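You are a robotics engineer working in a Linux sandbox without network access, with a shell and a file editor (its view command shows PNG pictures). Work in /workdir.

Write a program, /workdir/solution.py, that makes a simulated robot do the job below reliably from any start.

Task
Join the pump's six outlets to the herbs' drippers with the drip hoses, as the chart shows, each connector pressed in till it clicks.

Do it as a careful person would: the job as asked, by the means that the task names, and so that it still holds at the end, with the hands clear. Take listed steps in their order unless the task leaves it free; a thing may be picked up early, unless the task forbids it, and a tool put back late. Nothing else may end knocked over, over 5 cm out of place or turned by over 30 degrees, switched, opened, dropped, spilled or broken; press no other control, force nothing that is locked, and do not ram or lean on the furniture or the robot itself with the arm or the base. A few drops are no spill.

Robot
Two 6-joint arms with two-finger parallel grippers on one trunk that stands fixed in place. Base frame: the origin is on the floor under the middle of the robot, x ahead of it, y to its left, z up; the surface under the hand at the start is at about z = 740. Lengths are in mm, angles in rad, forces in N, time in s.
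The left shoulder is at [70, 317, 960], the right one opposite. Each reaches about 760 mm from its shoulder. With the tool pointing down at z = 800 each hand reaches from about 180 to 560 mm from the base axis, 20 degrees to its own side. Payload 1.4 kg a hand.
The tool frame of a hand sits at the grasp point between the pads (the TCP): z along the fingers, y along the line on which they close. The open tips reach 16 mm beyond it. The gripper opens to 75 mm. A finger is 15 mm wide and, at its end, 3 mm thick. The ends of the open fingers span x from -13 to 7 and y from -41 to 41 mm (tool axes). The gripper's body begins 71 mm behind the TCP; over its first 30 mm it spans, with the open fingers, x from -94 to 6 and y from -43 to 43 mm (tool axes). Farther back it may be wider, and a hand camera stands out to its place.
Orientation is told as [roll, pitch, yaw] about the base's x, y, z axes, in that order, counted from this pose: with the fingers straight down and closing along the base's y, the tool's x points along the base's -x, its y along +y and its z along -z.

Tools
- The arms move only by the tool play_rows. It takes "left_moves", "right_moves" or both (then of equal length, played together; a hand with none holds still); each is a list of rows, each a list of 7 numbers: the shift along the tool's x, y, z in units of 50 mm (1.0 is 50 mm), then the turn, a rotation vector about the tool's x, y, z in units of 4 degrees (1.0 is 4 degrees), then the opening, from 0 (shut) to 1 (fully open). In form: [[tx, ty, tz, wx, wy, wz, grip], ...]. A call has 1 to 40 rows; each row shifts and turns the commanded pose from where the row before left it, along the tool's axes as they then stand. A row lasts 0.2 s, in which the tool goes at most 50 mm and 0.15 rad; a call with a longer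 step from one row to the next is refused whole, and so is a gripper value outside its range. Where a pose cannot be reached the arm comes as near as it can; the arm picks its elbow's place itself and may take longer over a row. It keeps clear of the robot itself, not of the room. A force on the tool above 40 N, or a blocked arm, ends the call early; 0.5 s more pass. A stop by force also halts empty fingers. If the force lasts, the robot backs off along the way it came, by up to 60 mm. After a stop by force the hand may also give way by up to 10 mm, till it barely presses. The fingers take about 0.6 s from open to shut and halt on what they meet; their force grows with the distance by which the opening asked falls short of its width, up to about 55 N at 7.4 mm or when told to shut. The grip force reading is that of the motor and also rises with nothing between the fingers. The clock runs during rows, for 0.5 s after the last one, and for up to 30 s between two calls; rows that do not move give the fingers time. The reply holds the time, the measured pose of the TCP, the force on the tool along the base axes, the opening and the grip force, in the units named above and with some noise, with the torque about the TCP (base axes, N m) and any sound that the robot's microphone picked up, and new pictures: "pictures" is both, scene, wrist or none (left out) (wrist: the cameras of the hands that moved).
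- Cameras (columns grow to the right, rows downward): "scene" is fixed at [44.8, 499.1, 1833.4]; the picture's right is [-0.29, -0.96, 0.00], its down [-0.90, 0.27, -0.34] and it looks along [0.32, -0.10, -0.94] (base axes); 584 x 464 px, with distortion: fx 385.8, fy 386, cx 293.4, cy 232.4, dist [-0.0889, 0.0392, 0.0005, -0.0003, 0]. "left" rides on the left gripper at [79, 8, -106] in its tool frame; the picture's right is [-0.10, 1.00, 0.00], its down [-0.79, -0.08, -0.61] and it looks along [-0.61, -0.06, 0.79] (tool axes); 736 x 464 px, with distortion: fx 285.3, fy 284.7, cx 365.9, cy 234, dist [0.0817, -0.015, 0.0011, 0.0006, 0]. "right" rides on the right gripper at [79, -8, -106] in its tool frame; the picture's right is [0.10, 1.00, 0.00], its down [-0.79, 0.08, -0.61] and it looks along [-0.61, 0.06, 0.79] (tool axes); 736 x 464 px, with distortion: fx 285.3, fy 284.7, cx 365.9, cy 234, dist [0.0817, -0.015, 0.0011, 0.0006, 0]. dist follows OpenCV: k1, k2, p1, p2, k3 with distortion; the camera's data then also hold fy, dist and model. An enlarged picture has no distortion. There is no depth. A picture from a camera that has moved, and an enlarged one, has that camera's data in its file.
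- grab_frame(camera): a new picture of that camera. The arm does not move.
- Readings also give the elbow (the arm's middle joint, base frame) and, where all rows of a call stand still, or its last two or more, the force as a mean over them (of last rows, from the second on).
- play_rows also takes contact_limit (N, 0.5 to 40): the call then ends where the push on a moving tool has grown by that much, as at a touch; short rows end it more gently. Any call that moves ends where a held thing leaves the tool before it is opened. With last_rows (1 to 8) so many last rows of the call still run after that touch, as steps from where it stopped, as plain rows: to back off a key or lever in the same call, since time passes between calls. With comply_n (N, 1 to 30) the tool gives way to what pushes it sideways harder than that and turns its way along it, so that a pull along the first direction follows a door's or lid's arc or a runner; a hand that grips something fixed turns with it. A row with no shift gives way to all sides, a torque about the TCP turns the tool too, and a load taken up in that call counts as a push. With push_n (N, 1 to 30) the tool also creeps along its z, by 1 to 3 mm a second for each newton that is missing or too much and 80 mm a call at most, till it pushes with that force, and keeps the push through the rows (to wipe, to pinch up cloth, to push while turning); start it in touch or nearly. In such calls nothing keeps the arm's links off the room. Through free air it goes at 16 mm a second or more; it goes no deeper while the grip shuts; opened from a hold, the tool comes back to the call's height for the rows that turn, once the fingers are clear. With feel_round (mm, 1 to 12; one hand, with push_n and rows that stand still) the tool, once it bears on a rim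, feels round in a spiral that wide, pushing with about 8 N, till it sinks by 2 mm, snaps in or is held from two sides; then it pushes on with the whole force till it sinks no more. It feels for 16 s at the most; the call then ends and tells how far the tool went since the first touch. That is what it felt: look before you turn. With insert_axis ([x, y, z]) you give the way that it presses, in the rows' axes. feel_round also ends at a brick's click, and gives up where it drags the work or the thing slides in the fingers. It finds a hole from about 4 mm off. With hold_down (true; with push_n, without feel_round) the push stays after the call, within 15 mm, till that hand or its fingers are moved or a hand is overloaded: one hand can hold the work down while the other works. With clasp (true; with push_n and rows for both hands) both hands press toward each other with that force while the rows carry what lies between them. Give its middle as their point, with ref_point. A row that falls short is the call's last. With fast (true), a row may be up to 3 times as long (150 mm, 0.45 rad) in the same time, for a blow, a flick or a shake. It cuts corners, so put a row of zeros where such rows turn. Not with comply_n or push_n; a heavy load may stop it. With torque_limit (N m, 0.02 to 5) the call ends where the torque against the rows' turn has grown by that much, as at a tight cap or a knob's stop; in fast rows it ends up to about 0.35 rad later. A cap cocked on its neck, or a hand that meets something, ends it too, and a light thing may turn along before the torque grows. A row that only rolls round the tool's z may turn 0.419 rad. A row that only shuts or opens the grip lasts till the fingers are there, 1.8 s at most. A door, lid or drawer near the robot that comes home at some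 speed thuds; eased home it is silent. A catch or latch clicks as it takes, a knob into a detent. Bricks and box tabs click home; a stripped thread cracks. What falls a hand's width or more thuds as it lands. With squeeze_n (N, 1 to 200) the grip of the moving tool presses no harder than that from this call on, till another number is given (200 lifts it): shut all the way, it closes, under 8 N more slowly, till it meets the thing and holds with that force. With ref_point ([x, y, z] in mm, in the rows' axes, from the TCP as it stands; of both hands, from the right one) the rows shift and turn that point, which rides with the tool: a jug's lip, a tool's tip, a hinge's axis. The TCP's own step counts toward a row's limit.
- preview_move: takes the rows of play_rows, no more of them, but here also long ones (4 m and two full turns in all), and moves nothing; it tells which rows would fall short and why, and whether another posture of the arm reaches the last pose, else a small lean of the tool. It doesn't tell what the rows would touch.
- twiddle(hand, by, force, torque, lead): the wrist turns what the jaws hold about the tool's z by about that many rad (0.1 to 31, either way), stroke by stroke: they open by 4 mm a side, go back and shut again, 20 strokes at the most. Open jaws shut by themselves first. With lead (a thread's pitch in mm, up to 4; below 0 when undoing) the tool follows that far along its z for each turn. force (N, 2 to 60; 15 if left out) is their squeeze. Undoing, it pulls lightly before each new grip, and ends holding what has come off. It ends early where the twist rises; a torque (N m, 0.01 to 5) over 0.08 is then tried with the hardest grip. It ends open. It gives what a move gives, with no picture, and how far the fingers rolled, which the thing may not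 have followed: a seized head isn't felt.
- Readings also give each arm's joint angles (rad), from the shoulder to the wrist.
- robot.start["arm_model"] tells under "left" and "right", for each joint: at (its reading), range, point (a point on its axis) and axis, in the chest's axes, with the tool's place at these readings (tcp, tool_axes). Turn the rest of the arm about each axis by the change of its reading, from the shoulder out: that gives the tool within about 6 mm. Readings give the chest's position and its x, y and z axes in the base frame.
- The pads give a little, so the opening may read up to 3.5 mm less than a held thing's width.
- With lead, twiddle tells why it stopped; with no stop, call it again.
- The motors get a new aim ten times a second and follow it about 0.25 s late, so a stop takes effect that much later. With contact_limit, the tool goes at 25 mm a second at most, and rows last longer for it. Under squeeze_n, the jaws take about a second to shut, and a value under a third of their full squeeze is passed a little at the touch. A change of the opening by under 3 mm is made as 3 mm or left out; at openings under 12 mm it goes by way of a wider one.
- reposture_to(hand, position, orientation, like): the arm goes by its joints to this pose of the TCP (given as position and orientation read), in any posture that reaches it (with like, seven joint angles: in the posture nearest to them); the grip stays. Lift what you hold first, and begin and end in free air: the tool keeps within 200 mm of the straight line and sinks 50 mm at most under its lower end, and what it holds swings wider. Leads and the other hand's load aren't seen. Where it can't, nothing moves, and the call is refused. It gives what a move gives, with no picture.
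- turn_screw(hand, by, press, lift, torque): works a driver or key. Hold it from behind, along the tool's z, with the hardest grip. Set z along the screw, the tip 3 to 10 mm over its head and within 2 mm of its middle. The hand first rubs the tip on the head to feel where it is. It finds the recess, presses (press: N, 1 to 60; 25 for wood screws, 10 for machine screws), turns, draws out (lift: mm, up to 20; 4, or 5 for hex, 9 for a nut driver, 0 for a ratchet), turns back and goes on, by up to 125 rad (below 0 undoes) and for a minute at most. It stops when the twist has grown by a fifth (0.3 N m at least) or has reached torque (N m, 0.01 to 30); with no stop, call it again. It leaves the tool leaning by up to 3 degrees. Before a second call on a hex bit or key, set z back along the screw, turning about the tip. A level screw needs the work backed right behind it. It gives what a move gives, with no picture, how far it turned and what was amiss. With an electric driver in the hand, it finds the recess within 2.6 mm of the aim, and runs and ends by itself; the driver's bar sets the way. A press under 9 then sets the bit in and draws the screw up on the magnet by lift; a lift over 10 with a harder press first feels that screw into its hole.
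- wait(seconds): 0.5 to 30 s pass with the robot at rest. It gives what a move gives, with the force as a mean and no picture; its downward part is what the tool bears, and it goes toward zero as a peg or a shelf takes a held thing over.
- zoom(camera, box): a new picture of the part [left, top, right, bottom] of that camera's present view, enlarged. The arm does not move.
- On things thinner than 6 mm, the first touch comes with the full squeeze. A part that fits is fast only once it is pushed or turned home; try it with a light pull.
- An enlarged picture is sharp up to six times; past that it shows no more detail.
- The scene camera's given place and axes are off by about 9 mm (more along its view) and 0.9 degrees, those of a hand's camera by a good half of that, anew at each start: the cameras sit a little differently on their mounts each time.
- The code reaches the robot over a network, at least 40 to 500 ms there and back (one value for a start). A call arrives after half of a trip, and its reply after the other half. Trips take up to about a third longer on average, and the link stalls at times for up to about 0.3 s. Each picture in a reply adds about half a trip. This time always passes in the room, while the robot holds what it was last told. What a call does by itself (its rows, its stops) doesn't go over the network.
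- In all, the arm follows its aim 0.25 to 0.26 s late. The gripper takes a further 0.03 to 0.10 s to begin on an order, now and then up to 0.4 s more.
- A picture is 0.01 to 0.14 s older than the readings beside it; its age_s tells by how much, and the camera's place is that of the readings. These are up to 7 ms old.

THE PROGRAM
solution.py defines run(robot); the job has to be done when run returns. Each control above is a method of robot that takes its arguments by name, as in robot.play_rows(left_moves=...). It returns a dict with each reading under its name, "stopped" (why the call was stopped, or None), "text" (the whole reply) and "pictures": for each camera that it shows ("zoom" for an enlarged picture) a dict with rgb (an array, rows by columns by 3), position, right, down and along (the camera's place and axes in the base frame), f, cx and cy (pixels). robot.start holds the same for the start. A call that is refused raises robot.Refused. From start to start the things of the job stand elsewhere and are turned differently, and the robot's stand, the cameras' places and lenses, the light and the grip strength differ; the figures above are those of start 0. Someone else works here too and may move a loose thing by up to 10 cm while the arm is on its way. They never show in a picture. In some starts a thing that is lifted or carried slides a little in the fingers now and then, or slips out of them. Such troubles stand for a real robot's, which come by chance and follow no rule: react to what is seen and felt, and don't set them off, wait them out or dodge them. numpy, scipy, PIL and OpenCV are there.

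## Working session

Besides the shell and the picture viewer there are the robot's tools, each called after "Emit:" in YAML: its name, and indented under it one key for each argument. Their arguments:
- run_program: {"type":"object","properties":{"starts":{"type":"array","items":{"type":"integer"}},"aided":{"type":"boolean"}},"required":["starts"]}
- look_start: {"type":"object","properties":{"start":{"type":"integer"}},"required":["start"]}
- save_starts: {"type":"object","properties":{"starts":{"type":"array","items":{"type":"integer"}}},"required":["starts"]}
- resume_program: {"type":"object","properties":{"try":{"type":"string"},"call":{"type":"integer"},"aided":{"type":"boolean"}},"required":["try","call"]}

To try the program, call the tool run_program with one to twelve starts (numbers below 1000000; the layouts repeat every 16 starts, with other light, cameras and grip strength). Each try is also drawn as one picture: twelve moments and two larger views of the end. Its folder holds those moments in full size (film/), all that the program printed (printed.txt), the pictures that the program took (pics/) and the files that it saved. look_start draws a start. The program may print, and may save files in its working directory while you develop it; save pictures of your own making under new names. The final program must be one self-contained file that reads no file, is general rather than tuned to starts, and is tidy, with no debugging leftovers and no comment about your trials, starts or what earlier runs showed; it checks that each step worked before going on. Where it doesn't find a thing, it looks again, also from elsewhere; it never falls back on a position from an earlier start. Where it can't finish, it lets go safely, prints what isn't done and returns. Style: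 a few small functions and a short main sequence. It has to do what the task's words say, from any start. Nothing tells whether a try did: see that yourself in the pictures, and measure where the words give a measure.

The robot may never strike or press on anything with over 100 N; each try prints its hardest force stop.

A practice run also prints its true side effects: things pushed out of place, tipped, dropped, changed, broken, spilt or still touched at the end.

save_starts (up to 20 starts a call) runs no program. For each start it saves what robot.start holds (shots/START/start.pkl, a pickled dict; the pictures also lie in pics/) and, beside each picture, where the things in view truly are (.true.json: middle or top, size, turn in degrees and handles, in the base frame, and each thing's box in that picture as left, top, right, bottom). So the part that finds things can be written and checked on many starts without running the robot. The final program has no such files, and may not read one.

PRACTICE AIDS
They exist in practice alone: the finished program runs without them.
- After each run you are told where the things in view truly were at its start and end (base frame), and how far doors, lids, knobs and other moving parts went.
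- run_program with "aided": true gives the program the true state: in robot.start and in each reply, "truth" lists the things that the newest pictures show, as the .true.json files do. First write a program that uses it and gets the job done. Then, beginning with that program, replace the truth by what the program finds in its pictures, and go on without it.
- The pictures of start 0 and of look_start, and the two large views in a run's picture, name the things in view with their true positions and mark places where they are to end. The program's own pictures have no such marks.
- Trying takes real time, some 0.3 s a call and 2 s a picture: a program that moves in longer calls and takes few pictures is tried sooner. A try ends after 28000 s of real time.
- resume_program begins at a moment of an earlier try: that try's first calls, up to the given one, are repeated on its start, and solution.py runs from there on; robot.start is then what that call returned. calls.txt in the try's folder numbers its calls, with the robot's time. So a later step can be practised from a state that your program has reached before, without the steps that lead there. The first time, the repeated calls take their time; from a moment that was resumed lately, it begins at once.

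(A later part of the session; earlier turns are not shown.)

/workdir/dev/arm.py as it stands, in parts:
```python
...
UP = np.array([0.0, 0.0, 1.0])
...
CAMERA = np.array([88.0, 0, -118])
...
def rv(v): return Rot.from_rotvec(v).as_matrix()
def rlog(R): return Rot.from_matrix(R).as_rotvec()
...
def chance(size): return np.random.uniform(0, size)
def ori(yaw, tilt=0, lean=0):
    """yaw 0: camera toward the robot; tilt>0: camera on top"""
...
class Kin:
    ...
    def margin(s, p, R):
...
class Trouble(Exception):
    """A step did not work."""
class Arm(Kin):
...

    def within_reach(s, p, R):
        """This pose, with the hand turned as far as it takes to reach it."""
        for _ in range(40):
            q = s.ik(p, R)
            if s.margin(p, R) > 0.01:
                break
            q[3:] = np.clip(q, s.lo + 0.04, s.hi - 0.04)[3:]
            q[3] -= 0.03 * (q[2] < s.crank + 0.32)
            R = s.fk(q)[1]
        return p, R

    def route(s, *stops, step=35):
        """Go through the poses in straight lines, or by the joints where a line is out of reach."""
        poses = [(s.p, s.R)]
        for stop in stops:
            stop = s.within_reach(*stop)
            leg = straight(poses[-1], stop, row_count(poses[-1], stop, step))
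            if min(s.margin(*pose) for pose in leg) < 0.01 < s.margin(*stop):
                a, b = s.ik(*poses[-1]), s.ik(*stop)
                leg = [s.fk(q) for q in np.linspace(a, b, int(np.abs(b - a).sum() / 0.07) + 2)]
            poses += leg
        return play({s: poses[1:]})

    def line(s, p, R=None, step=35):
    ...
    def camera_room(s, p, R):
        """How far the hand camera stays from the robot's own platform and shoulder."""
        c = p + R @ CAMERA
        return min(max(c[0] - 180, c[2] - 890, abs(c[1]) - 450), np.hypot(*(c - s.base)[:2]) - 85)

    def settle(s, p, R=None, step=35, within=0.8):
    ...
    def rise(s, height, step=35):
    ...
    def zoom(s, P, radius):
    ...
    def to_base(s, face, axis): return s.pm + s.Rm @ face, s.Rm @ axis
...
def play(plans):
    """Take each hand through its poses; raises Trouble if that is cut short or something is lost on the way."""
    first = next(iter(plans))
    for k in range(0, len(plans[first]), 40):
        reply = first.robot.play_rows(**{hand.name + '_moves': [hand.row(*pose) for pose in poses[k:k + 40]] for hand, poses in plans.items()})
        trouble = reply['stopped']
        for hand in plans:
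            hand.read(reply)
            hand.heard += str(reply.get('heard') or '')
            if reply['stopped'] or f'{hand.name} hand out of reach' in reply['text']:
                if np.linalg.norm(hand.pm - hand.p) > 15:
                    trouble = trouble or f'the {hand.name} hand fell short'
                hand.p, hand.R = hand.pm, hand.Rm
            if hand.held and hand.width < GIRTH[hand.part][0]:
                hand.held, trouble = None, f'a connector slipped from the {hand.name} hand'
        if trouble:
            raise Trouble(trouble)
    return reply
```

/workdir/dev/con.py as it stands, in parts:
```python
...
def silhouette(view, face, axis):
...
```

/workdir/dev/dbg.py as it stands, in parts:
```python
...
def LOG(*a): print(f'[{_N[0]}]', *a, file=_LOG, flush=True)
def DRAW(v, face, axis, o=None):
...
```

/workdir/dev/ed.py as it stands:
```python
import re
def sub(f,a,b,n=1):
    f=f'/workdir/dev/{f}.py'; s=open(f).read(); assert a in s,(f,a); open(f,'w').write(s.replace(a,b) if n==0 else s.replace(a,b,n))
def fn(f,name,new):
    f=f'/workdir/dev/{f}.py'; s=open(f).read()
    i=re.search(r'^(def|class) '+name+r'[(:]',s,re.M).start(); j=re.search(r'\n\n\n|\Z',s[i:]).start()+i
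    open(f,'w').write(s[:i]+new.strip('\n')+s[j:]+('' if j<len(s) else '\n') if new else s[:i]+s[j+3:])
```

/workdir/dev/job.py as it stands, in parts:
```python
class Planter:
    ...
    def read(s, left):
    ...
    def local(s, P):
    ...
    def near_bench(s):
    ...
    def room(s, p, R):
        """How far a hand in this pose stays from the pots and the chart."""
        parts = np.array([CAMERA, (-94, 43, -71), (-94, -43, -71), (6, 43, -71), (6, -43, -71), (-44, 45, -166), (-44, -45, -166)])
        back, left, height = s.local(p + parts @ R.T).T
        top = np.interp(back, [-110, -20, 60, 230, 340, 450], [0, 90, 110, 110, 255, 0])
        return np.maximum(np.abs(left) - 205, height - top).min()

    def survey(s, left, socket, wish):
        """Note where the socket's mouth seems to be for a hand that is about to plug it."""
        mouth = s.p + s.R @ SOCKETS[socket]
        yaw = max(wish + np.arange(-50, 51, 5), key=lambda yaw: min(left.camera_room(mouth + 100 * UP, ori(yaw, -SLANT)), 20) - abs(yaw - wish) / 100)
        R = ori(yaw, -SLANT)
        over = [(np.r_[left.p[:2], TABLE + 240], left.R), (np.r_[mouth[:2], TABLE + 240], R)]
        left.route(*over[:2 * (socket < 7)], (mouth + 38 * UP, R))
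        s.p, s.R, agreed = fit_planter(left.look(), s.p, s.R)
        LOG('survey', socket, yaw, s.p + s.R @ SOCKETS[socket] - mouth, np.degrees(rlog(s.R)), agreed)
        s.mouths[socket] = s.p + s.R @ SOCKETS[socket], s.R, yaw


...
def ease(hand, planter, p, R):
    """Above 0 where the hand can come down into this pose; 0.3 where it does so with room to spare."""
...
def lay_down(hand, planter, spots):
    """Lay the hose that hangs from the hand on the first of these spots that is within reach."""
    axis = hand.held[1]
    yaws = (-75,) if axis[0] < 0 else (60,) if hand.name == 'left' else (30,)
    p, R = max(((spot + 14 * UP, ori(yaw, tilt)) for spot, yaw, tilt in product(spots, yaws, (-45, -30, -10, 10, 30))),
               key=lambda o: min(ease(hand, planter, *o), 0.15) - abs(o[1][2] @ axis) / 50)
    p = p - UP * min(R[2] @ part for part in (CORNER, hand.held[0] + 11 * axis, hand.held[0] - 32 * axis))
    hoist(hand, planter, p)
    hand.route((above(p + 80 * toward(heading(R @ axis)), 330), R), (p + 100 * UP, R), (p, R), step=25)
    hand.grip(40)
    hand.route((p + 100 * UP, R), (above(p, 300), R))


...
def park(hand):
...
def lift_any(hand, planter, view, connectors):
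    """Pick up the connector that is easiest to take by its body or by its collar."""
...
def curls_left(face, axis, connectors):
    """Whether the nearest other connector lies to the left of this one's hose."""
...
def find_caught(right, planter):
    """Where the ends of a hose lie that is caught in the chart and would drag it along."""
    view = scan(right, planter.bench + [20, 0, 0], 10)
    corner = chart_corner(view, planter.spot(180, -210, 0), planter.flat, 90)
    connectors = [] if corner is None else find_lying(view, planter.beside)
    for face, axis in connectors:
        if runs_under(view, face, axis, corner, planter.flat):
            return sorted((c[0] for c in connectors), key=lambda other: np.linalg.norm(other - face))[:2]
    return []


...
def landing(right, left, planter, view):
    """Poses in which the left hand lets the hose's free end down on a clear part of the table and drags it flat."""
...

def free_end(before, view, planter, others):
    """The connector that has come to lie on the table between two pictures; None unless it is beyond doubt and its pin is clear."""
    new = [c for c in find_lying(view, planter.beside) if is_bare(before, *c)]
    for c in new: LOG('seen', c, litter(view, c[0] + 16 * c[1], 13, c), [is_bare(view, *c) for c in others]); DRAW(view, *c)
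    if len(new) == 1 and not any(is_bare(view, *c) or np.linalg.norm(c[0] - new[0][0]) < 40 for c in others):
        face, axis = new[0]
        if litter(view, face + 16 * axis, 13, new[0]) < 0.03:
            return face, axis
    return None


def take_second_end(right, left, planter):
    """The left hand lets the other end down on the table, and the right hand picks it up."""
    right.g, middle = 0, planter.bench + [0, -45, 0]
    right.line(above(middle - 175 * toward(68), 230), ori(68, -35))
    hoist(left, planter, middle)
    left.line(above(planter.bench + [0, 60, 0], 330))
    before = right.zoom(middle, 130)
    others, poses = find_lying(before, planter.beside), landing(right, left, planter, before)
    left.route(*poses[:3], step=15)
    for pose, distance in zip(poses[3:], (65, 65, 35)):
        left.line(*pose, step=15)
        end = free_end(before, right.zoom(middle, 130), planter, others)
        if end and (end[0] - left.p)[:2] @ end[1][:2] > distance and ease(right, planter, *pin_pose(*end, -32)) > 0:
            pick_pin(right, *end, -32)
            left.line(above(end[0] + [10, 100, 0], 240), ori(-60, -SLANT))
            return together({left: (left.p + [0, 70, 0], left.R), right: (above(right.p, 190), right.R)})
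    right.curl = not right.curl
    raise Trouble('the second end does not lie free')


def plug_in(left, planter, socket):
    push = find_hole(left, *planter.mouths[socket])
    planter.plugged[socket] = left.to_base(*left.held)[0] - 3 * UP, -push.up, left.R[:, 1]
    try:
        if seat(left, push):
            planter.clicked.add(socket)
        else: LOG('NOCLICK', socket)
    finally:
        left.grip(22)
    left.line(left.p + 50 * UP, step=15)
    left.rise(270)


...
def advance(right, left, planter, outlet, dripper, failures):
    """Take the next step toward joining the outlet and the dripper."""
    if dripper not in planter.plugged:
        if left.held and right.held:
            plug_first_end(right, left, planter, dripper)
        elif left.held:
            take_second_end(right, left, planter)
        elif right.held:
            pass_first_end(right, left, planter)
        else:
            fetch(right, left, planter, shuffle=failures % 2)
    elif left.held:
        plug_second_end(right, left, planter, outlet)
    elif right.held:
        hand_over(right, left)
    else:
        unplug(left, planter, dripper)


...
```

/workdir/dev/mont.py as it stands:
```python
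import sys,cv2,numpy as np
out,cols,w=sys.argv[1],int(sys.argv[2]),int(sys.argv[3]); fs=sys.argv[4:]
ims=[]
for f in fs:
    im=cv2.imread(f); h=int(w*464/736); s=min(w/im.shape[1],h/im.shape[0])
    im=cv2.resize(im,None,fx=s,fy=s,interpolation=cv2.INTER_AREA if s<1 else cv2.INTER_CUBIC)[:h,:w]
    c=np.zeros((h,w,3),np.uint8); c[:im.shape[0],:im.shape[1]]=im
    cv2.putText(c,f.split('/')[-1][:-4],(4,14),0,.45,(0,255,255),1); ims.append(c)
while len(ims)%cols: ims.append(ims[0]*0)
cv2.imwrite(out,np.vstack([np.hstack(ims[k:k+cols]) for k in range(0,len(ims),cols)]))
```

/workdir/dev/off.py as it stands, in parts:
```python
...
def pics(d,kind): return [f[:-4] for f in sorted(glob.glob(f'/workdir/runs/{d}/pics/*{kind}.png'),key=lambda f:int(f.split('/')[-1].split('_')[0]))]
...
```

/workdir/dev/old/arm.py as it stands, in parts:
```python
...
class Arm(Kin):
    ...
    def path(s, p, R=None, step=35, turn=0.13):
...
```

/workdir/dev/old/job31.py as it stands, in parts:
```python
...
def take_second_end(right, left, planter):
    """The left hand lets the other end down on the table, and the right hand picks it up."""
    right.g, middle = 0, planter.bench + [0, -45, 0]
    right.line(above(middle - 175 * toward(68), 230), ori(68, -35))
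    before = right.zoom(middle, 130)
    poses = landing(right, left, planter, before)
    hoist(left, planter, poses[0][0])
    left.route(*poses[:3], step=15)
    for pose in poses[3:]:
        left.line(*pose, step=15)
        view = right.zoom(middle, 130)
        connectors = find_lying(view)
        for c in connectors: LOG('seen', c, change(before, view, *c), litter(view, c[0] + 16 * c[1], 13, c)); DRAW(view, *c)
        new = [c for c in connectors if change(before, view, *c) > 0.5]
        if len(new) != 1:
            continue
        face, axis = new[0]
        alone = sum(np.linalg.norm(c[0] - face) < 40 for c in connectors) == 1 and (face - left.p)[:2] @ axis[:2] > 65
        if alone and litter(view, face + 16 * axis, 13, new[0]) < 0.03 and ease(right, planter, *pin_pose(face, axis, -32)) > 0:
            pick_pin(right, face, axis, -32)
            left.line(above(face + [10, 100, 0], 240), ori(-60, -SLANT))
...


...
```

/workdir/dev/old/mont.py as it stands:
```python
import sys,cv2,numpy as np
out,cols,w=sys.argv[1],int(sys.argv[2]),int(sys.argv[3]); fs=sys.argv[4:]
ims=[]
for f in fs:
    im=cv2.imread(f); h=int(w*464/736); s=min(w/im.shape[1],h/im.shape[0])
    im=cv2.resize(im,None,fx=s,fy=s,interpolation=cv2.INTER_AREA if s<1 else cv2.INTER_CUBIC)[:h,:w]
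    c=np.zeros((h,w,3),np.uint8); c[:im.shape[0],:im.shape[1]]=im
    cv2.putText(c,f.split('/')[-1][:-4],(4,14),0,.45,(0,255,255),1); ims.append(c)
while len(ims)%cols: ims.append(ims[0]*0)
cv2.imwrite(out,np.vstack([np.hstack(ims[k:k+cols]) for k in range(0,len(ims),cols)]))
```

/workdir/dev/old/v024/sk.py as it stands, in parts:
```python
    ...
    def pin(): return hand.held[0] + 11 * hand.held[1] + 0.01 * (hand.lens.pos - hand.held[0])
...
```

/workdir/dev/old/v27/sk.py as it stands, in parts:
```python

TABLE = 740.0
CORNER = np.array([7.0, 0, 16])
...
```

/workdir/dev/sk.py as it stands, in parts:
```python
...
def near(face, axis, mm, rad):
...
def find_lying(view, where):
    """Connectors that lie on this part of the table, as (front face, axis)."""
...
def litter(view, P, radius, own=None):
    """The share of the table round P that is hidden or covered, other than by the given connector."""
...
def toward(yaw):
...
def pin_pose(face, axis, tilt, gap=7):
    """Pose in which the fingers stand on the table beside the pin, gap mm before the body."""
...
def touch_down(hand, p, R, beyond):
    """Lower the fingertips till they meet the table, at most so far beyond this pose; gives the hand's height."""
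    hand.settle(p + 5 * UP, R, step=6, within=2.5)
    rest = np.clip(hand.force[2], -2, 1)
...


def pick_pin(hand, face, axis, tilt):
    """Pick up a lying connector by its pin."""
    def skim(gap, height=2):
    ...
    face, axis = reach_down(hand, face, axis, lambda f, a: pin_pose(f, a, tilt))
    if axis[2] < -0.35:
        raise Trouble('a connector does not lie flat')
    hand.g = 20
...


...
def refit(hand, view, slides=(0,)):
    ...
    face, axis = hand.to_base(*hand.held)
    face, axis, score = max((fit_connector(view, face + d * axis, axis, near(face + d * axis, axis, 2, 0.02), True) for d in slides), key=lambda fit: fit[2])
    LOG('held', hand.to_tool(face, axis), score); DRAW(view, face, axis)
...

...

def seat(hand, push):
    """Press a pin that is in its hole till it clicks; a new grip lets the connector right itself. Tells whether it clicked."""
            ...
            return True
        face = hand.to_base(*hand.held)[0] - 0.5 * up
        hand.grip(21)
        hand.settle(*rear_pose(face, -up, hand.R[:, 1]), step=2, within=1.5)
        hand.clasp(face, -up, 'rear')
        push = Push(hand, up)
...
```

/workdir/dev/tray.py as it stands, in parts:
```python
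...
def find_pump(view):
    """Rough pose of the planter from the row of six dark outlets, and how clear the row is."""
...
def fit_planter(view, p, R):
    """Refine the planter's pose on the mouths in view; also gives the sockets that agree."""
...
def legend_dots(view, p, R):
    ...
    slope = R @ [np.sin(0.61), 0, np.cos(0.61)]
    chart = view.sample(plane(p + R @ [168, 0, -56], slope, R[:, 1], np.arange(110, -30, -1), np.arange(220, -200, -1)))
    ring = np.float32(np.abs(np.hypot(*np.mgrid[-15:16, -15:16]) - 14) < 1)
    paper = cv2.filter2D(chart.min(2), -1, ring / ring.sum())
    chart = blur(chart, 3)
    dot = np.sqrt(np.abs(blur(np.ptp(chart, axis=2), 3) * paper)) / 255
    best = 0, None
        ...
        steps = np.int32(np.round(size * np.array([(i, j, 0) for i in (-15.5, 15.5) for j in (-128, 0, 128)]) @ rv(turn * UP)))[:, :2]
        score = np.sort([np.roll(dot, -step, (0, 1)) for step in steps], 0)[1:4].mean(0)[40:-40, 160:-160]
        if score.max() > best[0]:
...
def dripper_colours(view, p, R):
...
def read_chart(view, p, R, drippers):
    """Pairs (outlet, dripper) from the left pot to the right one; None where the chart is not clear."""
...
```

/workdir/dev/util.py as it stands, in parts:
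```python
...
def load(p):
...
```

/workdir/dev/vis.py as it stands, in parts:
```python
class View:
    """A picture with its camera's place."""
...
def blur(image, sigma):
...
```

View /workdir/tmp/m.jpg

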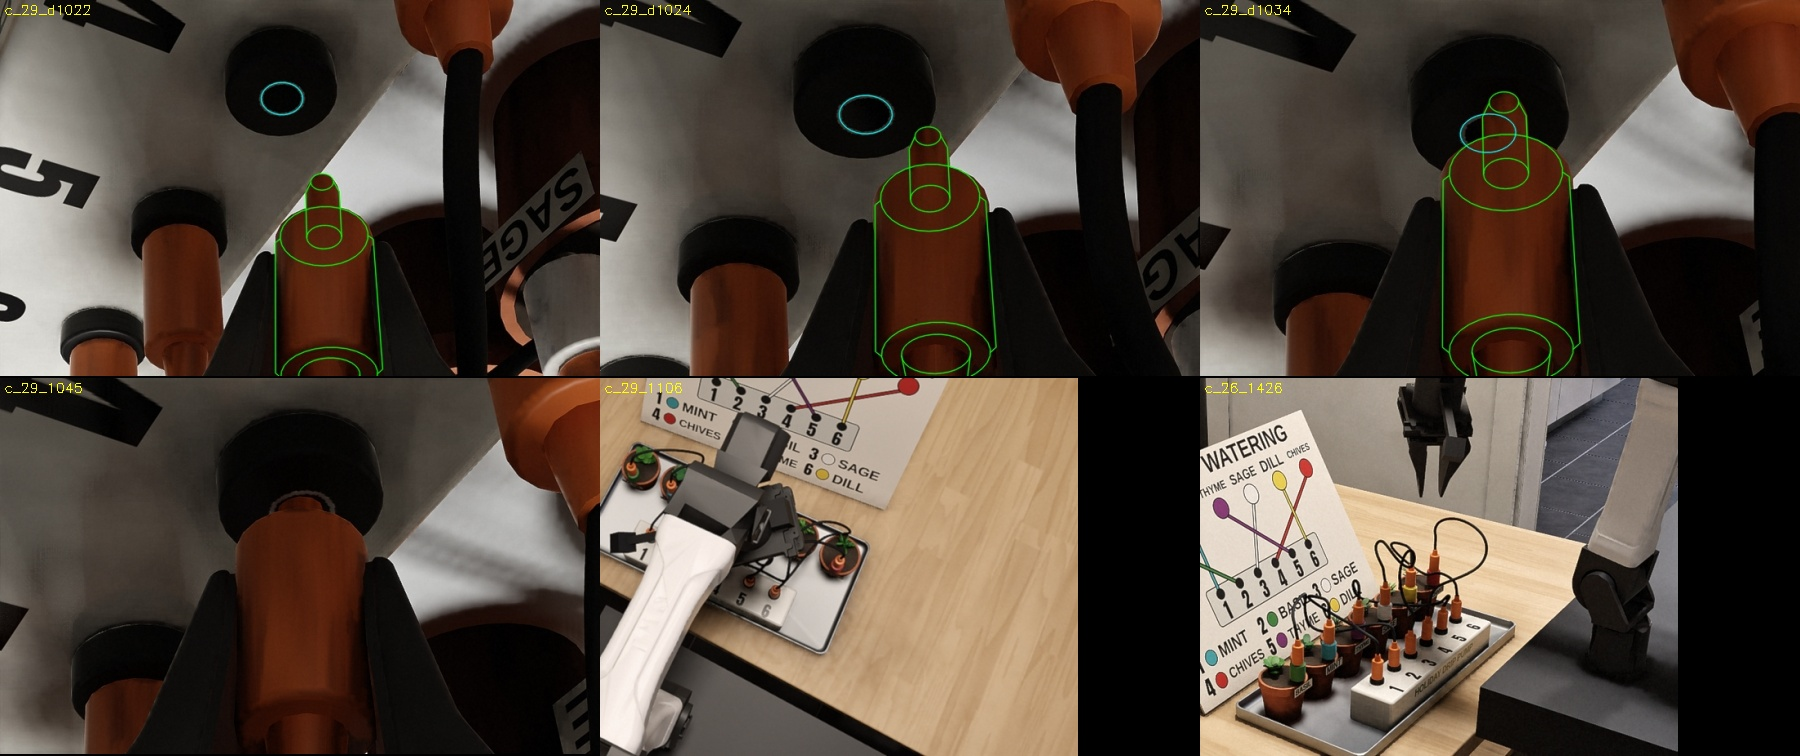

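```bash
cd /workdir; for a in "24 130 135" "24 770 777" "24 938 945" "16 488 493" "16 505 510" "31 660 666"; do set -- $a; echo == $1; awk -v a=$2 -v b=$3 '{n=substr($1,2)+0} n>=a&&n<=b' runs/039_start$1/log.txt | grep -av "truth" | sed 's/array//g; s/  */ /g; s/ t [0-9.]* / /; s/(the readings.*advance/ advance/' | cut -c1-200; done; python3 dev/cp.py 039_start24 3 600 135 777 945 16:555 20:285 25:225; grep -a -B3 "does not lie flat" runs/039_start{16,20,25,18}/log.txt | grep -a "fit" | cut -c10-120
```

```text
== 24
[130] R 6 cmd [ 288.5 -154.2 753.2] err [-15.3 -3. -4.6] [-0.6 2.7 0.1] F [-5.1 -5.1 14.7] w 19.7 
[131] R 5 cmd [ 280.4 -155.9 750.6] err [-8. -1.5 -2.4] [-0.4 1.2 0.2] F [ -3.1 -10.5 23. ] w 19.9 
[132] fit [ 289.67 -133.88 733.95] [-0.42 -0.91 0.03] moved [ 0.36 3.03 -0.7 ] 0.79
[133] R 2 cmd [ 280.9 -152.9 750.6] err [-8.6 -4.3 -2.6] [-0.3 1.4 -0.3] F [ -7.1 -14.1 30.5] w 20.0 
[134] R 6 cmd [ 280.9 -152.9 750.6] err [-8.3 -4.7 -2.1] [-0.6 1.4 -0.3] F [-2. -3.5 10.6] w 20.0 stopped in row 6 (right hand): the force on the tool passed its limit at 44 N (the readings are from a
[134] TROUBLE stopped in row 6 (right hand): the force on the tool passed its limit at 44 N  advance>take_second_end>pick_pin>settle>play
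== 24
[770] fit [ 353.82 -106.47 733.26] [-0.77 -0.64 0.05] moved [ 0.73 0.51 -0.3 ] 0.92
[771] R 1 cmd [ 337.8 -119.9 749.6] err [-2.7 -2.3 -2.7] [-0.4 0.2 -0.4] F [-7.7 -5.7 17.5] w 19.9 
[772] R 6 cmd [ 337.8 -119.9 749.6] err [-2.7 -2.3 -2.7] [-0.4 0.2 -0.4] F [-7.7 -7.2 16.6] w 20.0 
[773] R 6 cmd [ 339.1 -118.8 751. ] err [-3.9 -3.1 -3.8] [-0.6 0.6 -0.5] F [-6.6 -6.3 13.4] w 19.9 
[774] R 6 cmd [ 340.4 -117.8 752.2] err [-5. -4.1 -4.5] [-0.8 0.8 -0.5] F [-4.2 -4.1 7.6] w 20.0 
[775] R 2 cmd [ 340.4 -117.8 752.2] err [-4.8 -4. -4.6] [-0.7 0.9 -0.5] F [-4.4 -4.3 8.4] w 10.4 
[776] R 6 cmd [ 343.9 -114.8 746.6] err [-8.7 -7. 1.4] [-1.3 1.8 -0.3] F [-0.4 -0.6 3.1] w 10.0 stopped in row 5 (right hand): the force on the tool passed its limit at 44 N (the readings are from aft
[776] TROUBLE stopped in row 5 (right hand): the force on the tool passed its limit at 44 N  advance>fetch>pick_pin>route>play
== 24
[938] R 4 cmd [ 250.7 -67.5 1020. ] err [-0. 1.8 -2.2] [ 0.6 -0.3 0. ] F [0.7 0.5 0.4] w 0.0 
[939] lying (([ 299. , -171.54, 752.54]), ([0.41, 0.91, 0.01])) 0.0
[939] lying (([ 325.83, -141.98, 751.47]), ([-0.82, -0.57, 0.05])) 0.0
[939] best (([ 325.83, -141.98, 751.47]), ([-0.82, -0.57, 0.05]), -32) 0.11975981979078225
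[940] R 7 cmd [ 308.7 -153.9 832.5] err [ 0.4 0.5 -3.3] [ 0. -0.1 -0.4] F [-0.2 0. 1.4] w 26.0 
[941] fit [ 330.65 -121.23 733.14] [-0.82 -0.57 0.05] moved [ 4.81 20.75 -18.34] 0.9
[942] R 3 cmd [ 313.5 -133.2 762.1] err [ 0.1 0.4 -3.1] [ 0.1 0.1 -0.2] F [-0.1 -0.1 2.3] w 26.0 
[943] fit [ 335.64 -117.08 733.32] [-0.82 -0.57 0.05] moved [4.99 4.15 0.18] 0.91
[944] R 3 cmd [ 318.4 -129. 749.3] err [-1. 0.4 -1.9] [ 0.3 -0. 0.2] F [-0.7 -1.1 2.3] w 20.0 stopped in row 3 (right hand): the force on the tool passed its limit at 40 N (the readings are from after
[944] TROUBLE stopped in row 3 (right hand): the force on the tool passed its limit at 40 N  advance>fetch>pick_pin>touch_down>settle>line>route>play
== 16
[488] L 2 cmd [326.8 -3.9 865. ] err [-0.9 0.4 -3.6] [-0. 0.2 0.5] F [ 1.5 -2. -1.4] w 12.6 
[489] seen (([189.56, -77.82, 753.5 ]), ([ 0.03, -1. , -0.04])) 0.0011201054 [np.False_, np.False_, np.False_]
[490] R 7 cmd [190.1 -98.7 834.5] err [ 1.4 -0.8 0.8] [ 0.1 -0.7 -0.2] F [0.2 0.1 2. ] w 26.0 
[491] fit [ 208.14 -104.24 732.38] [ 0.04 -1. 0.01] moved [ 18.59 -26.42 -21.11] 0.75
[492] R 3 cmd [ 209. -125.2 761.4] err [-14.6 26.3 70.1] [ 0.5 -0.9 -1.4] F [ 0.5 -0.1 1.3] w 25.9 ["right hand out of reach, approached as far as the arm can: row 1 (row 1: the arm would meet the rob
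[492] TROUBLE the right hand fell short advance>take_second_end>pick_pin>reach_down>line>route>play
== 16
[505] L 2 cmd [316.3 -26.5 855. ] err [-1. -1.3 -4. ] [-0.2 0.1 0.6] F [ 1.8 -1.5 -1.6] w 12.6 
[506] seen (([178.69, -79.79, 757.23]), ([-0.38, -0.91, 0.18])) 0.6313802 [np.False_, np.False_]
[507] L 2 cmd [326.8 -3.9 865. ] err [-1.8 0.3 -4.5] [-0.1 0.2 0.5] F [ 0.5 0.1 -0.9] w 12.6 
[508] seen (([189.66, -80.1 , 752.83]), ([ 0.02, -1. , -0.05])) 0.005780936 [np.False_, np.False_]
[509] R 7 cmd [ 190. -101. 833.8] err [ 9.6 -32.6 22.9] [ 0. 1. -3.7] F [-0.8 0.1 -1. ] w 26.0 stopped in row 7 (right hand): the arm was blocked (arm near the robot's body); the commanded pose is now
[509] TROUBLE stopped in row 7 (right hand): the arm was blocked (arm near the robot's body); the commanded pose is now the measured one advance>take_second_end>pick_pin>reach_down>line>route>play
== 31
[660] R 6 cmd [ 405.1 -144.1 753.9] err [-4.1 -3.1 0.6] [-0.4 0.9 -0. ] F [-0.1 -0.9 0.2] w 16.0 
[661] R 1 cmd [ 405.1 -144.1 751.3] err [-4.2 -3. 2.3] [-0.4 1. -0.2] F [-2.8 -1.6 5.6] w 16.0 
[661] clasp waist (([35.12, 0.66, 1.14]), ([ 0.94, -0. , -0.33]))
[662] R 2 cmd [ 405.1 -144.1 751.3] err [-3.5 -6.9 2.4] [-1.4 0.8 0.1] F [-1.2 -2.6 6.7] w 4.0 
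[663] R 3 cmd [ 405.1 -144.1 791.3] err [-3.7 -4.4 -1.3] [-0.8 0.7 -0.3] F [ 0.6 0.1 -2. ] w 3.6 
[664] R 8 cmd [ 405.1 -144.1 1070. ] err [-0.1 -1.3 0.1] [-0.3 1.1 -0.4] F [-3.5 -2.4 -3.3] w 3.6 
[665] R 18 cmd [ 360. -123.5 771. ] err [-63.3 -40.4 299.5] [ 0.2 -0.1 -1.3] F [1.8 0.7 1.3] w 3.6 ['right hand out of reach, approached as far as the arm can: row 5 (row 5: joint 4 at its end (1 is a
[665] TROUBLE the right hand fell short advance>fetch>lay_down>route>play
start16/log.txt-[555] fit [ 411.16 -170.82  734.93] [-0.72  0.52 -0.46] moved [5.55 1.92 1.32] 0.89
start16/log.txt-[585] fit [ 411.25 -135.02  740.37] [-0.43  0.76 -0.49] moved [3.93 0.11 1.62] 0.68
start16/log.txt-[647] fit [ 314.   -134.4   739.63] [ 0.56 -0.63 -0.54] moved [ 2.75  2.14 -0.65] 0.88
start16/log.txt-[676] fit [ 297.07 -132.82  740.35] [ 0.43 -0.74 -0.51] moved [3.82 1.78 0.32] 0.94
start16/log.txt-[706] fit [ 283.12 -134.67  739.5 ] [ 0.37 -0.78 -0.5 ] moved [ 4.09  2.23 -0.61] 0.94
start20/log.txt-[283] fit [321.03 -76.03 739.97] [ 0.14 -0.87 -0.47] moved [ 5.27 10.89 -5.53] 0.91
start20/log.txt-[285] fit [321.81 -74.21 741.13] [ 0.13 -0.88 -0.46] moved [0.78 1.82 1.17] 0.97
start20/log.txt-[313] fit [328.15 -67.25 739.88] [ 0.06 -0.88 -0.48] moved [ 6.34  9.36 -5.47] 0.91
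start20/log.txt-[315] fit [328.3  -64.72 740.77] [ 0.05 -0.89 -0.46] moved [0.15 2.53 0.89] 0.96
start20/log.txt-[343] fit [324.83 -69.56 739.69] [ 0.07 -0.88 -0.47] moved [ 6.18  9.5  -5.29] 0.92
start20/log.txt-[345] fit [324.63 -66.7  741.03] [ 0.07 -0.89 -0.45] moved [-0.2   2.86  1.33] 0.97
start20/log.txt-[374] fit [324.41 -68.71 739.87] [ 0.08 -0.88 -0.47] moved [ 6.18  9.68 -5.23] 0.9
start20/log.txt-[376] fit [324.51 -66.21 740.95] [ 0.07 -0.89 -0.46] moved [0.1  2.5  1.08] 0.97
start20/log.txt-[407] fit [325.16 -67.34 740.03] [ 0.04 -0.88 -0.47] moved [ 7.06  9.03 -5.85] 0.9
start20/log.txt-[409] fit [325.77 -64.78 740.87] [ 0.03 -0.89 -0.46] moved [0.61 2.55 0.84] 0.96
start20/log.txt-[440] fit [ 485.01 -103.61  737.08] [-0.88 -0.04 -0.47] moved [ 24.94   7.66 -22.86] 0.9
start20/log.txt-[442] fit [ 487.26 -103.97  739.95] [-0.9  -0.04 -0.43] moved [ 2.25 -0.36  2.87] 0.92
start20/log.txt-[573] fit [ 358.66 -112.08  737.73] [-0.8  -0.42 -0.44] moved [ 12.89   5.93 -14.96] 0.9
start20/log.txt-[575] fit [ 361.11 -110.37  739.11] [-0.81 -0.42 -0.42] moved [2.45 1.71 1.39] 0.95
start25/log.txt-[225] fit [ 474.62 -100.17  751.9 ] [-0.64 -0.68 -0.36] moved [-4.1  -0.72 -2.62] 0.88
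start25/log.txt-[377] fit [484.58 -93.56 752.67] [-0.78 -0.47 -0.42] moved [-1.93  1.44 -2.53] 0.89
start18/log.txt-[204] fit [ 523.4  -100.54  744.05] [-0.91 -0.09 -0.41] moved [ 11.77   4.65 -24.04] 0.93
start18/log.txt-[206] fit [522.94 -97.95 745.34] [-0.92 -0.09 -0.39] moved [-0.45  2.58  1.29] 0.88
```

View /workdir/tmp/m.jpg

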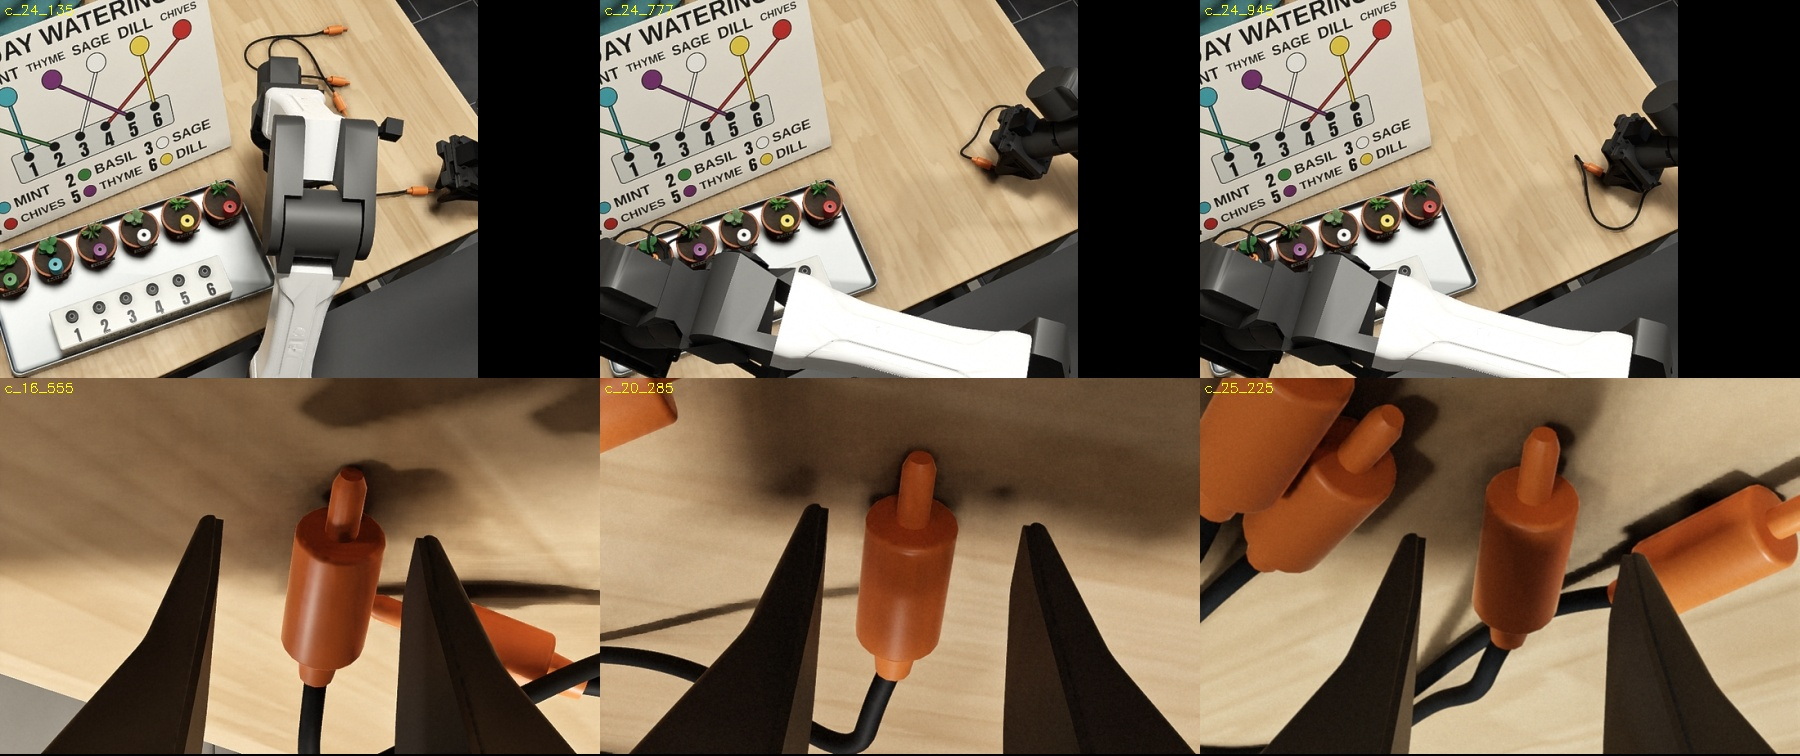

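```bash
cd /workdir && cp dev/job.py dev/old/job39.py && cp dev/sk.py dev/old/sk39.py && python3 - <<'E'
import sys; sys.path.insert(0,'dev')
from ed import *
# drift
sub('arm',"""                hand.p, hand.R = hand.pm, hand.Rm
""","""                hand.p, hand.R = hand.pm, hand.Rm
            elif np.linalg.norm(hand.p - plans[hand][k][0]) > 60:
                hand.take_up_drift()
""")
sub('arm',"""    def within_reach(""",'''    def take_up_drift(s):
        """Keep the record of the commanded pose near the readings, as small errors add up over many rows."""
        s.p = s.p + np.clip(0.2 * (s.pm - s.p), -1, 1)
        s.R = rv(np.clip(0.2 * rlog(s.Rm @ s.R.T), -0.003, 0.003)) @ s.R

    def within_reach(''')
sub('arm',"s.margin(p, R) > 0.01:","s.margin(p, R) > 0.02:")
sub('arm',"< 0.01 < s.margin","< 0.02 < s.margin")
sub('arm',"TABLE = 740.0","BULK = np.array([CAMERA, (-94, 43, -71), (-94, -43, -71), (6, 43, -71), (6, -43, -71), (-44, 45, -166), (-44, -45, -166)])\nTABLE = 740.0")
sub('arm','''        """How far the hand camera stays from the robot's own platform and shoulder."""
        c = p + R @ CAMERA
        return min(max(c[0] - 180, c[2] - 890, abs(c[1]) - 450), np.hypot(*(c - s.base)[:2]) - 85)''','''        """How far the hand and its camera stay from the robot's own platform and shoulder."""
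        x, y, z = (p + BULK @ R.T).T
        return min(np.max([x - 180, z - 890, np.abs(y) - 450], 0).min(), np.hypot(x[0] - s.base[0], y[0] - s.base[1]) - 85)''')
sub('job',"""        parts = np.array([CAMERA, (-94, 43, -71), (-94, -43, -71), (6, 43, -71), (6, -43, -71), (-44, 45, -166), (-44, -45, -166)])
        back, left, height = s.local(p + parts @ R.T).T""","        back, left, height = s.local(p + BULK @ R.T).T")
sub('arm','camera_room','room',0); sub('job','camera_room','room',0)
# held fit, regrip
sub('sk',"near(face + d * axis, axis, 2, 0.02)","near(face, axis, 2, 0.02)")
sub('sk',"def seat(hand, push):","def seat(hand, push, mouth):")
sub('sk',"        face = hand.to_base(*hand.held)[0] - 0.5 * up\n","        face = hand.to_base(*hand.held)[0]\n        face += up * max(up @ (mouth - face), -0.5)\n        LOG('regrip above mouth', up @ (hand.to_base(*hand.held)[0] - mouth))\n")
sub('job',"seat(left, push)","seat(left, push, planter.mouths[socket][0])")
# table
sub('sk',"hand.settle(p + 5 * UP, R, step=6, within=2.5)","hand.settle(p + 8 * UP, R, step=6, within=2.5)")
sub('sk','''    """Pick up a lying connector by its pin."""''','''    """Pick up a lying connector by its pin; the hand comes up empty if the connector does not lie flat."""''')
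sub('sk',"        raise Trouble('a connector does not lie flat')","        return hand.rise(110)")
fn('sk','is_bare','''
def has_changed(before, view, face, axis):
    """Whether this connector shows in only one of two pictures from one place."""
    return np.mean(np.abs(before.orange - view.orange)[silhouette(view, face, axis) > 0] > 0.3) > 0.45
''')
fn('job','scan','''
def scan(hand, spot, yaw, tilt):
    """Enlarged picture of the table round the spot."""
    hand.g, R = 0, ori(yaw, tilt)
    hand.line(max((spot + height * (UP - 0.36 * toward(yaw)) for height in (280, 240, 200)), key=lambda p: min(hand.margin(p, R), 0.03)), R)
    return hand.zoom(spot, 170)
''')
sub('job',"scan(right, planter.bench + [20, 0, 0], 10)","scan(right, planter.bench + [20, 0, 0], 10, -15)")
fn('job','fetch','''
def search(right, left, planter, vary):
    """Look over the table on both sides of the planter; gives the hand that sees loose connectors, its picture and the connectors."""
    sides = {right: [(planter.bench + [x, 0, 0], 10, tilt) for x, tilt in ((20, -15), (160, -15), (-30, -4))],
             left: [(planter.spot(110, 430, 0), 50, -15), (planter.spot(30, 380, 0), 50, -4)]}
    for hand, other in ((right, left), (left, right)):
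        park(other)
        for spot, yaw, tilt in sides[hand]:
            view = scan(hand, spot, yaw + vary * (chance(40) - 20), tilt)
            connectors = [c for c in find_lying(view, planter.beside) if all(np.linalg.norm(c[0] - end) > 28 for end in planter.caught)]
            for c in connectors: LOG('lying', c, litter(view, c[0] + 16 * c[1], 13, c)); DRAW(view, *c)
            if connectors:
                return hand, view, connectors
    raise Trouble('no loose hose is to be seen')


def take_first_end(right, planter, view, candidates, connectors):
    """Try the connectors whose pins are clear and within reach, the easiest first."""
    def merit(option):
        face, axis, tilt = option
        return ease(right, planter, *pin_pose(*option)) - 10 * litter(view, face + 16 * axis, 13, (face, axis)) - (tilt + 32) / 100
    options = [max(((*c, tilt) for tilt in (-32, -24)), key=merit) for c in candidates]
    for option in sorted(options, key=lambda option: chance(0.05) - merit(option)):
        LOG('option', option, merit(option))
        if merit(option) > 0.07 and not right.held:
            right.curl = curls_left(*option[:2], connectors)
            pick_pin(right, *option)


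def fetch(right, left, planter, vary):
    """Get one end of a loose hose into the right hand, or move a hose so that this can be done next."""
    hand, view, connectors = search(right, left, planter, vary)
    in_the_way = [c for c in connectors if hand is right and c[0][0] < planter.bench[0] + 70]
    spots = planter.near_bench()
    if len(in_the_way) > 2:
        spots = sorted((planter.bench + [x, y, 0] for x in (150, 190) for y in range(-120, 81, 20)), key=lambda P: litter(view, P, 45))
    elif hand is right and not vary:
        take_first_end(right, planter, view, in_the_way or connectors, connectors)
    if not right.held:
        lift_any(hand, planter, view, in_the_way or connectors)
        lay_down(hand, planter, spots)
''')
sub('job',"shuffle=failures % 2","vary=failures % 2")
sub('job',"""    yaws = (-75,) if axis[0] < 0 else (60,) if hand.name == 'left' else (30,)
    p, R = max(((spot + 14 * UP, ori(yaw, tilt)) for spot, yaw, tilt in product(spots, yaws, (-45, -30, -10, 10, 30))),""","""    yaw = -75 if axis[0] < 0 else 60 if hand.name == 'left' else 15 + chance(30)
    p, R = max(((spot + 14 * UP, ori(yaw, tilt)) for spot, tilt in product(spots, (-45, -30, -10, 10, 30))),""")
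fn('job','free_end','''
def free_end(before, view, where):
    """The connector that has come to lie on the table between two pictures; None unless it is beyond doubt and its pin is clear."""
    others = find_lying(before, where)
    new = [c for c in find_lying(view, where) if has_changed(before, view, *c)]
    for c in new: LOG('seen', c, litter(view, c[0] + 16 * c[1], 13, c), [(int(np.linalg.norm(o[0] - c[0])), int(has_changed(before, view, *o))) for o in others]); DRAW(view, *c)
    if len(new) != 1:
        return None
    face, axis = new[0]
    alone = all(np.linalg.norm(c[0] - face) > (110 if has_changed(before, view, *c) else 36) for c in others)
    return new[0] if alone and litter(view, face + 16 * axis, 13, new[0]) < 0.03 else None
''')
sub('job',"    others, poses = find_lying(before, planter.beside), landing(right, left, planter, before)\n","    poses = landing(right, left, planter, before)\n")
sub('job',"free_end(before, right.zoom(middle, 130), planter, others)","free_end(before, right.zoom(middle, 130), lambda P: (P - left.p)[:2] @ left.R[:2, 0] > 15)")
sub('job',"axis[2] < -0.35","axis[2] < -0.3") if 0 else sub('sk',"axis[2] < -0.35","axis[2] < -0.3")
# legend
sub('tray',"np.arange(220, -200, -1)","np.arange(340, -300, -1)")
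sub('tray',"""    paper = cv2.filter2D(chart.min(2), -1, ring / ring.sum())
    chart = blur(chart, 3)
    dot = np.sqrt(np.abs(blur(np.ptp(chart, axis=2), 3) * paper)) / 255""","""    paper, tinge = (cv2.filter2D(image, -1, ring / ring.sum()) for image in (chart.min(2), np.ptp(chart, axis=2)))
    chart = blur(chart, 3)
    dot = np.sqrt(np.maximum((blur(np.ptp(chart, axis=2), 3) - tinge) * paper, 0)) / 255""")
sub('tray',"[1:4].mean(0)","[1:3].mean(0)")
E
cat > dev/t29.py <<'E'
exec(open('/workdir/dev/t15.py').read())
os.chdir('/workdir/tmp'); fs=[]
for d in sorted(glob.glob('/workdir/runs/03[19]_start*')):
    d=d.split('/')[-1]; P=[p for p in pics(d,'left') if '/000_' not in p]
    if len(P)<3: continue
    v=View(load(P[1])); p,R,_=fit_planter(v,*find_pump(v)[1:]); col=dripper_colours(v,p,R)
    w=View(load(P[2])); t=time.time(); print(d,end=' '); read_chart(w,p,R,col); print('      ',w.dbg[1].mean(0),round(time.time()-t,1))
E
python3 dev/t29.py | paste - -
```

```text
031_start0 chart 0.33773434 [0.02 0.01 0.06 0.04 0.1  0.03] [1 0 4 2 5 3]	       [ 74. 304.] 0.5
031_start1 chart 0.355511 [0.01 0.01 0.02 0.04 0.12 0.01] [1 0 4 2 5 3]	       [ 63. 315.] 0.5
031_start10 chart 0.22265162 [0.01 0.03 0.03 0.03 0.04 0.04] [1 0 4 2 5 3]	       [ 68. 292.] 0.5
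031_start12 chart 0.31852436 [0.01 0.03 0.04 0.05 0.09 0.04] [1 0 4 2 5 3]	       [ 71. 327.] 0.5
031_start2 chart 0.3208329 [0.01 0.03 0.05 0.03 0.12 0.05] [1 0 4 2 5 3]	       [ 74. 332.] 0.5
031_start3 chart 0.40406805 [0.   0.02 0.07 0.04 0.07 0.03] [1 0 4 2 5 3]	       [ 76. 349.] 0.5
031_start5 chart 0.38567275 [0.01 0.04 0.06 0.06 0.15 0.07] [1 0 4 2 5 3]	       [ 64. 302.] 0.5
039_start16 chart 0.29398924 [0.02 0.05 0.05 0.05 0.12 0.06] [1 0 4 2 5 3]	       [ 77. 303.] 0.6
039_start18 chart 0.32699674 [0.02 0.03 0.06 0.06 0.15 0.04] [1 0 4 2 5 3]	       [ 70. 332.] 0.6
039_start20 chart 0.28069982 [0.01 0.02 0.04 0.05 0.07 0.02] [1 0 4 2 5 3]	       [ 63. 354.] 0.8
039_start22 chart 0.31814313 [0.01 0.02 0.04 0.05 0.06 0.03] [1 0 4 2 5 3]	       [ 70. 310.] 0.6
039_start23 chart 0.36694995 [0.03 0.01 0.07 0.05 0.09 0.  ] [1 0 4 2 5 3]	       [ 73. 228.] 0.6
039_start24 chart 0.35031134 [0.01 0.03 0.03 0.05 0.06 0.04] [1 0 4 2 5 3]	       [ 68. 328.] 0.6
039_start25 chart 0.29740745 [0.   0.03 0.03 0.03 0.04 0.03] [1 0 4 2 5 3]	       [ 69. 353.] 0.6
039_start26 chart 0.31264484 [0.02 0.03 0.03 0.04 0.11 0.06] [1 0 4 2 5 3]	       [ 71. 294.] 0.6
039_start27 chart 0.4293523 [0.02 0.03 0.05 0.06 0.14 0.05] [1 0 4 2 5 3]	       [ 65. 336.] 0.6
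039_start29 chart 0.2811242 [0.01 0.   0.04 0.06 0.04 0.01] [1 0 4 2 5 3]	       [ 60. 302.] 0.7
039_start30 chart 0.41091645 [0.01 0.02 0.05 0.04 0.11 0.04] [1 0 4 2 5 3]	       [ 79. 326.] 0.6
039_start31 chart 0.3171538 [0.01 0.02 0.05 0.05 0.07 0.02] [1 0 4 2 5 3]	       [ 61. 345.] 0.6
```

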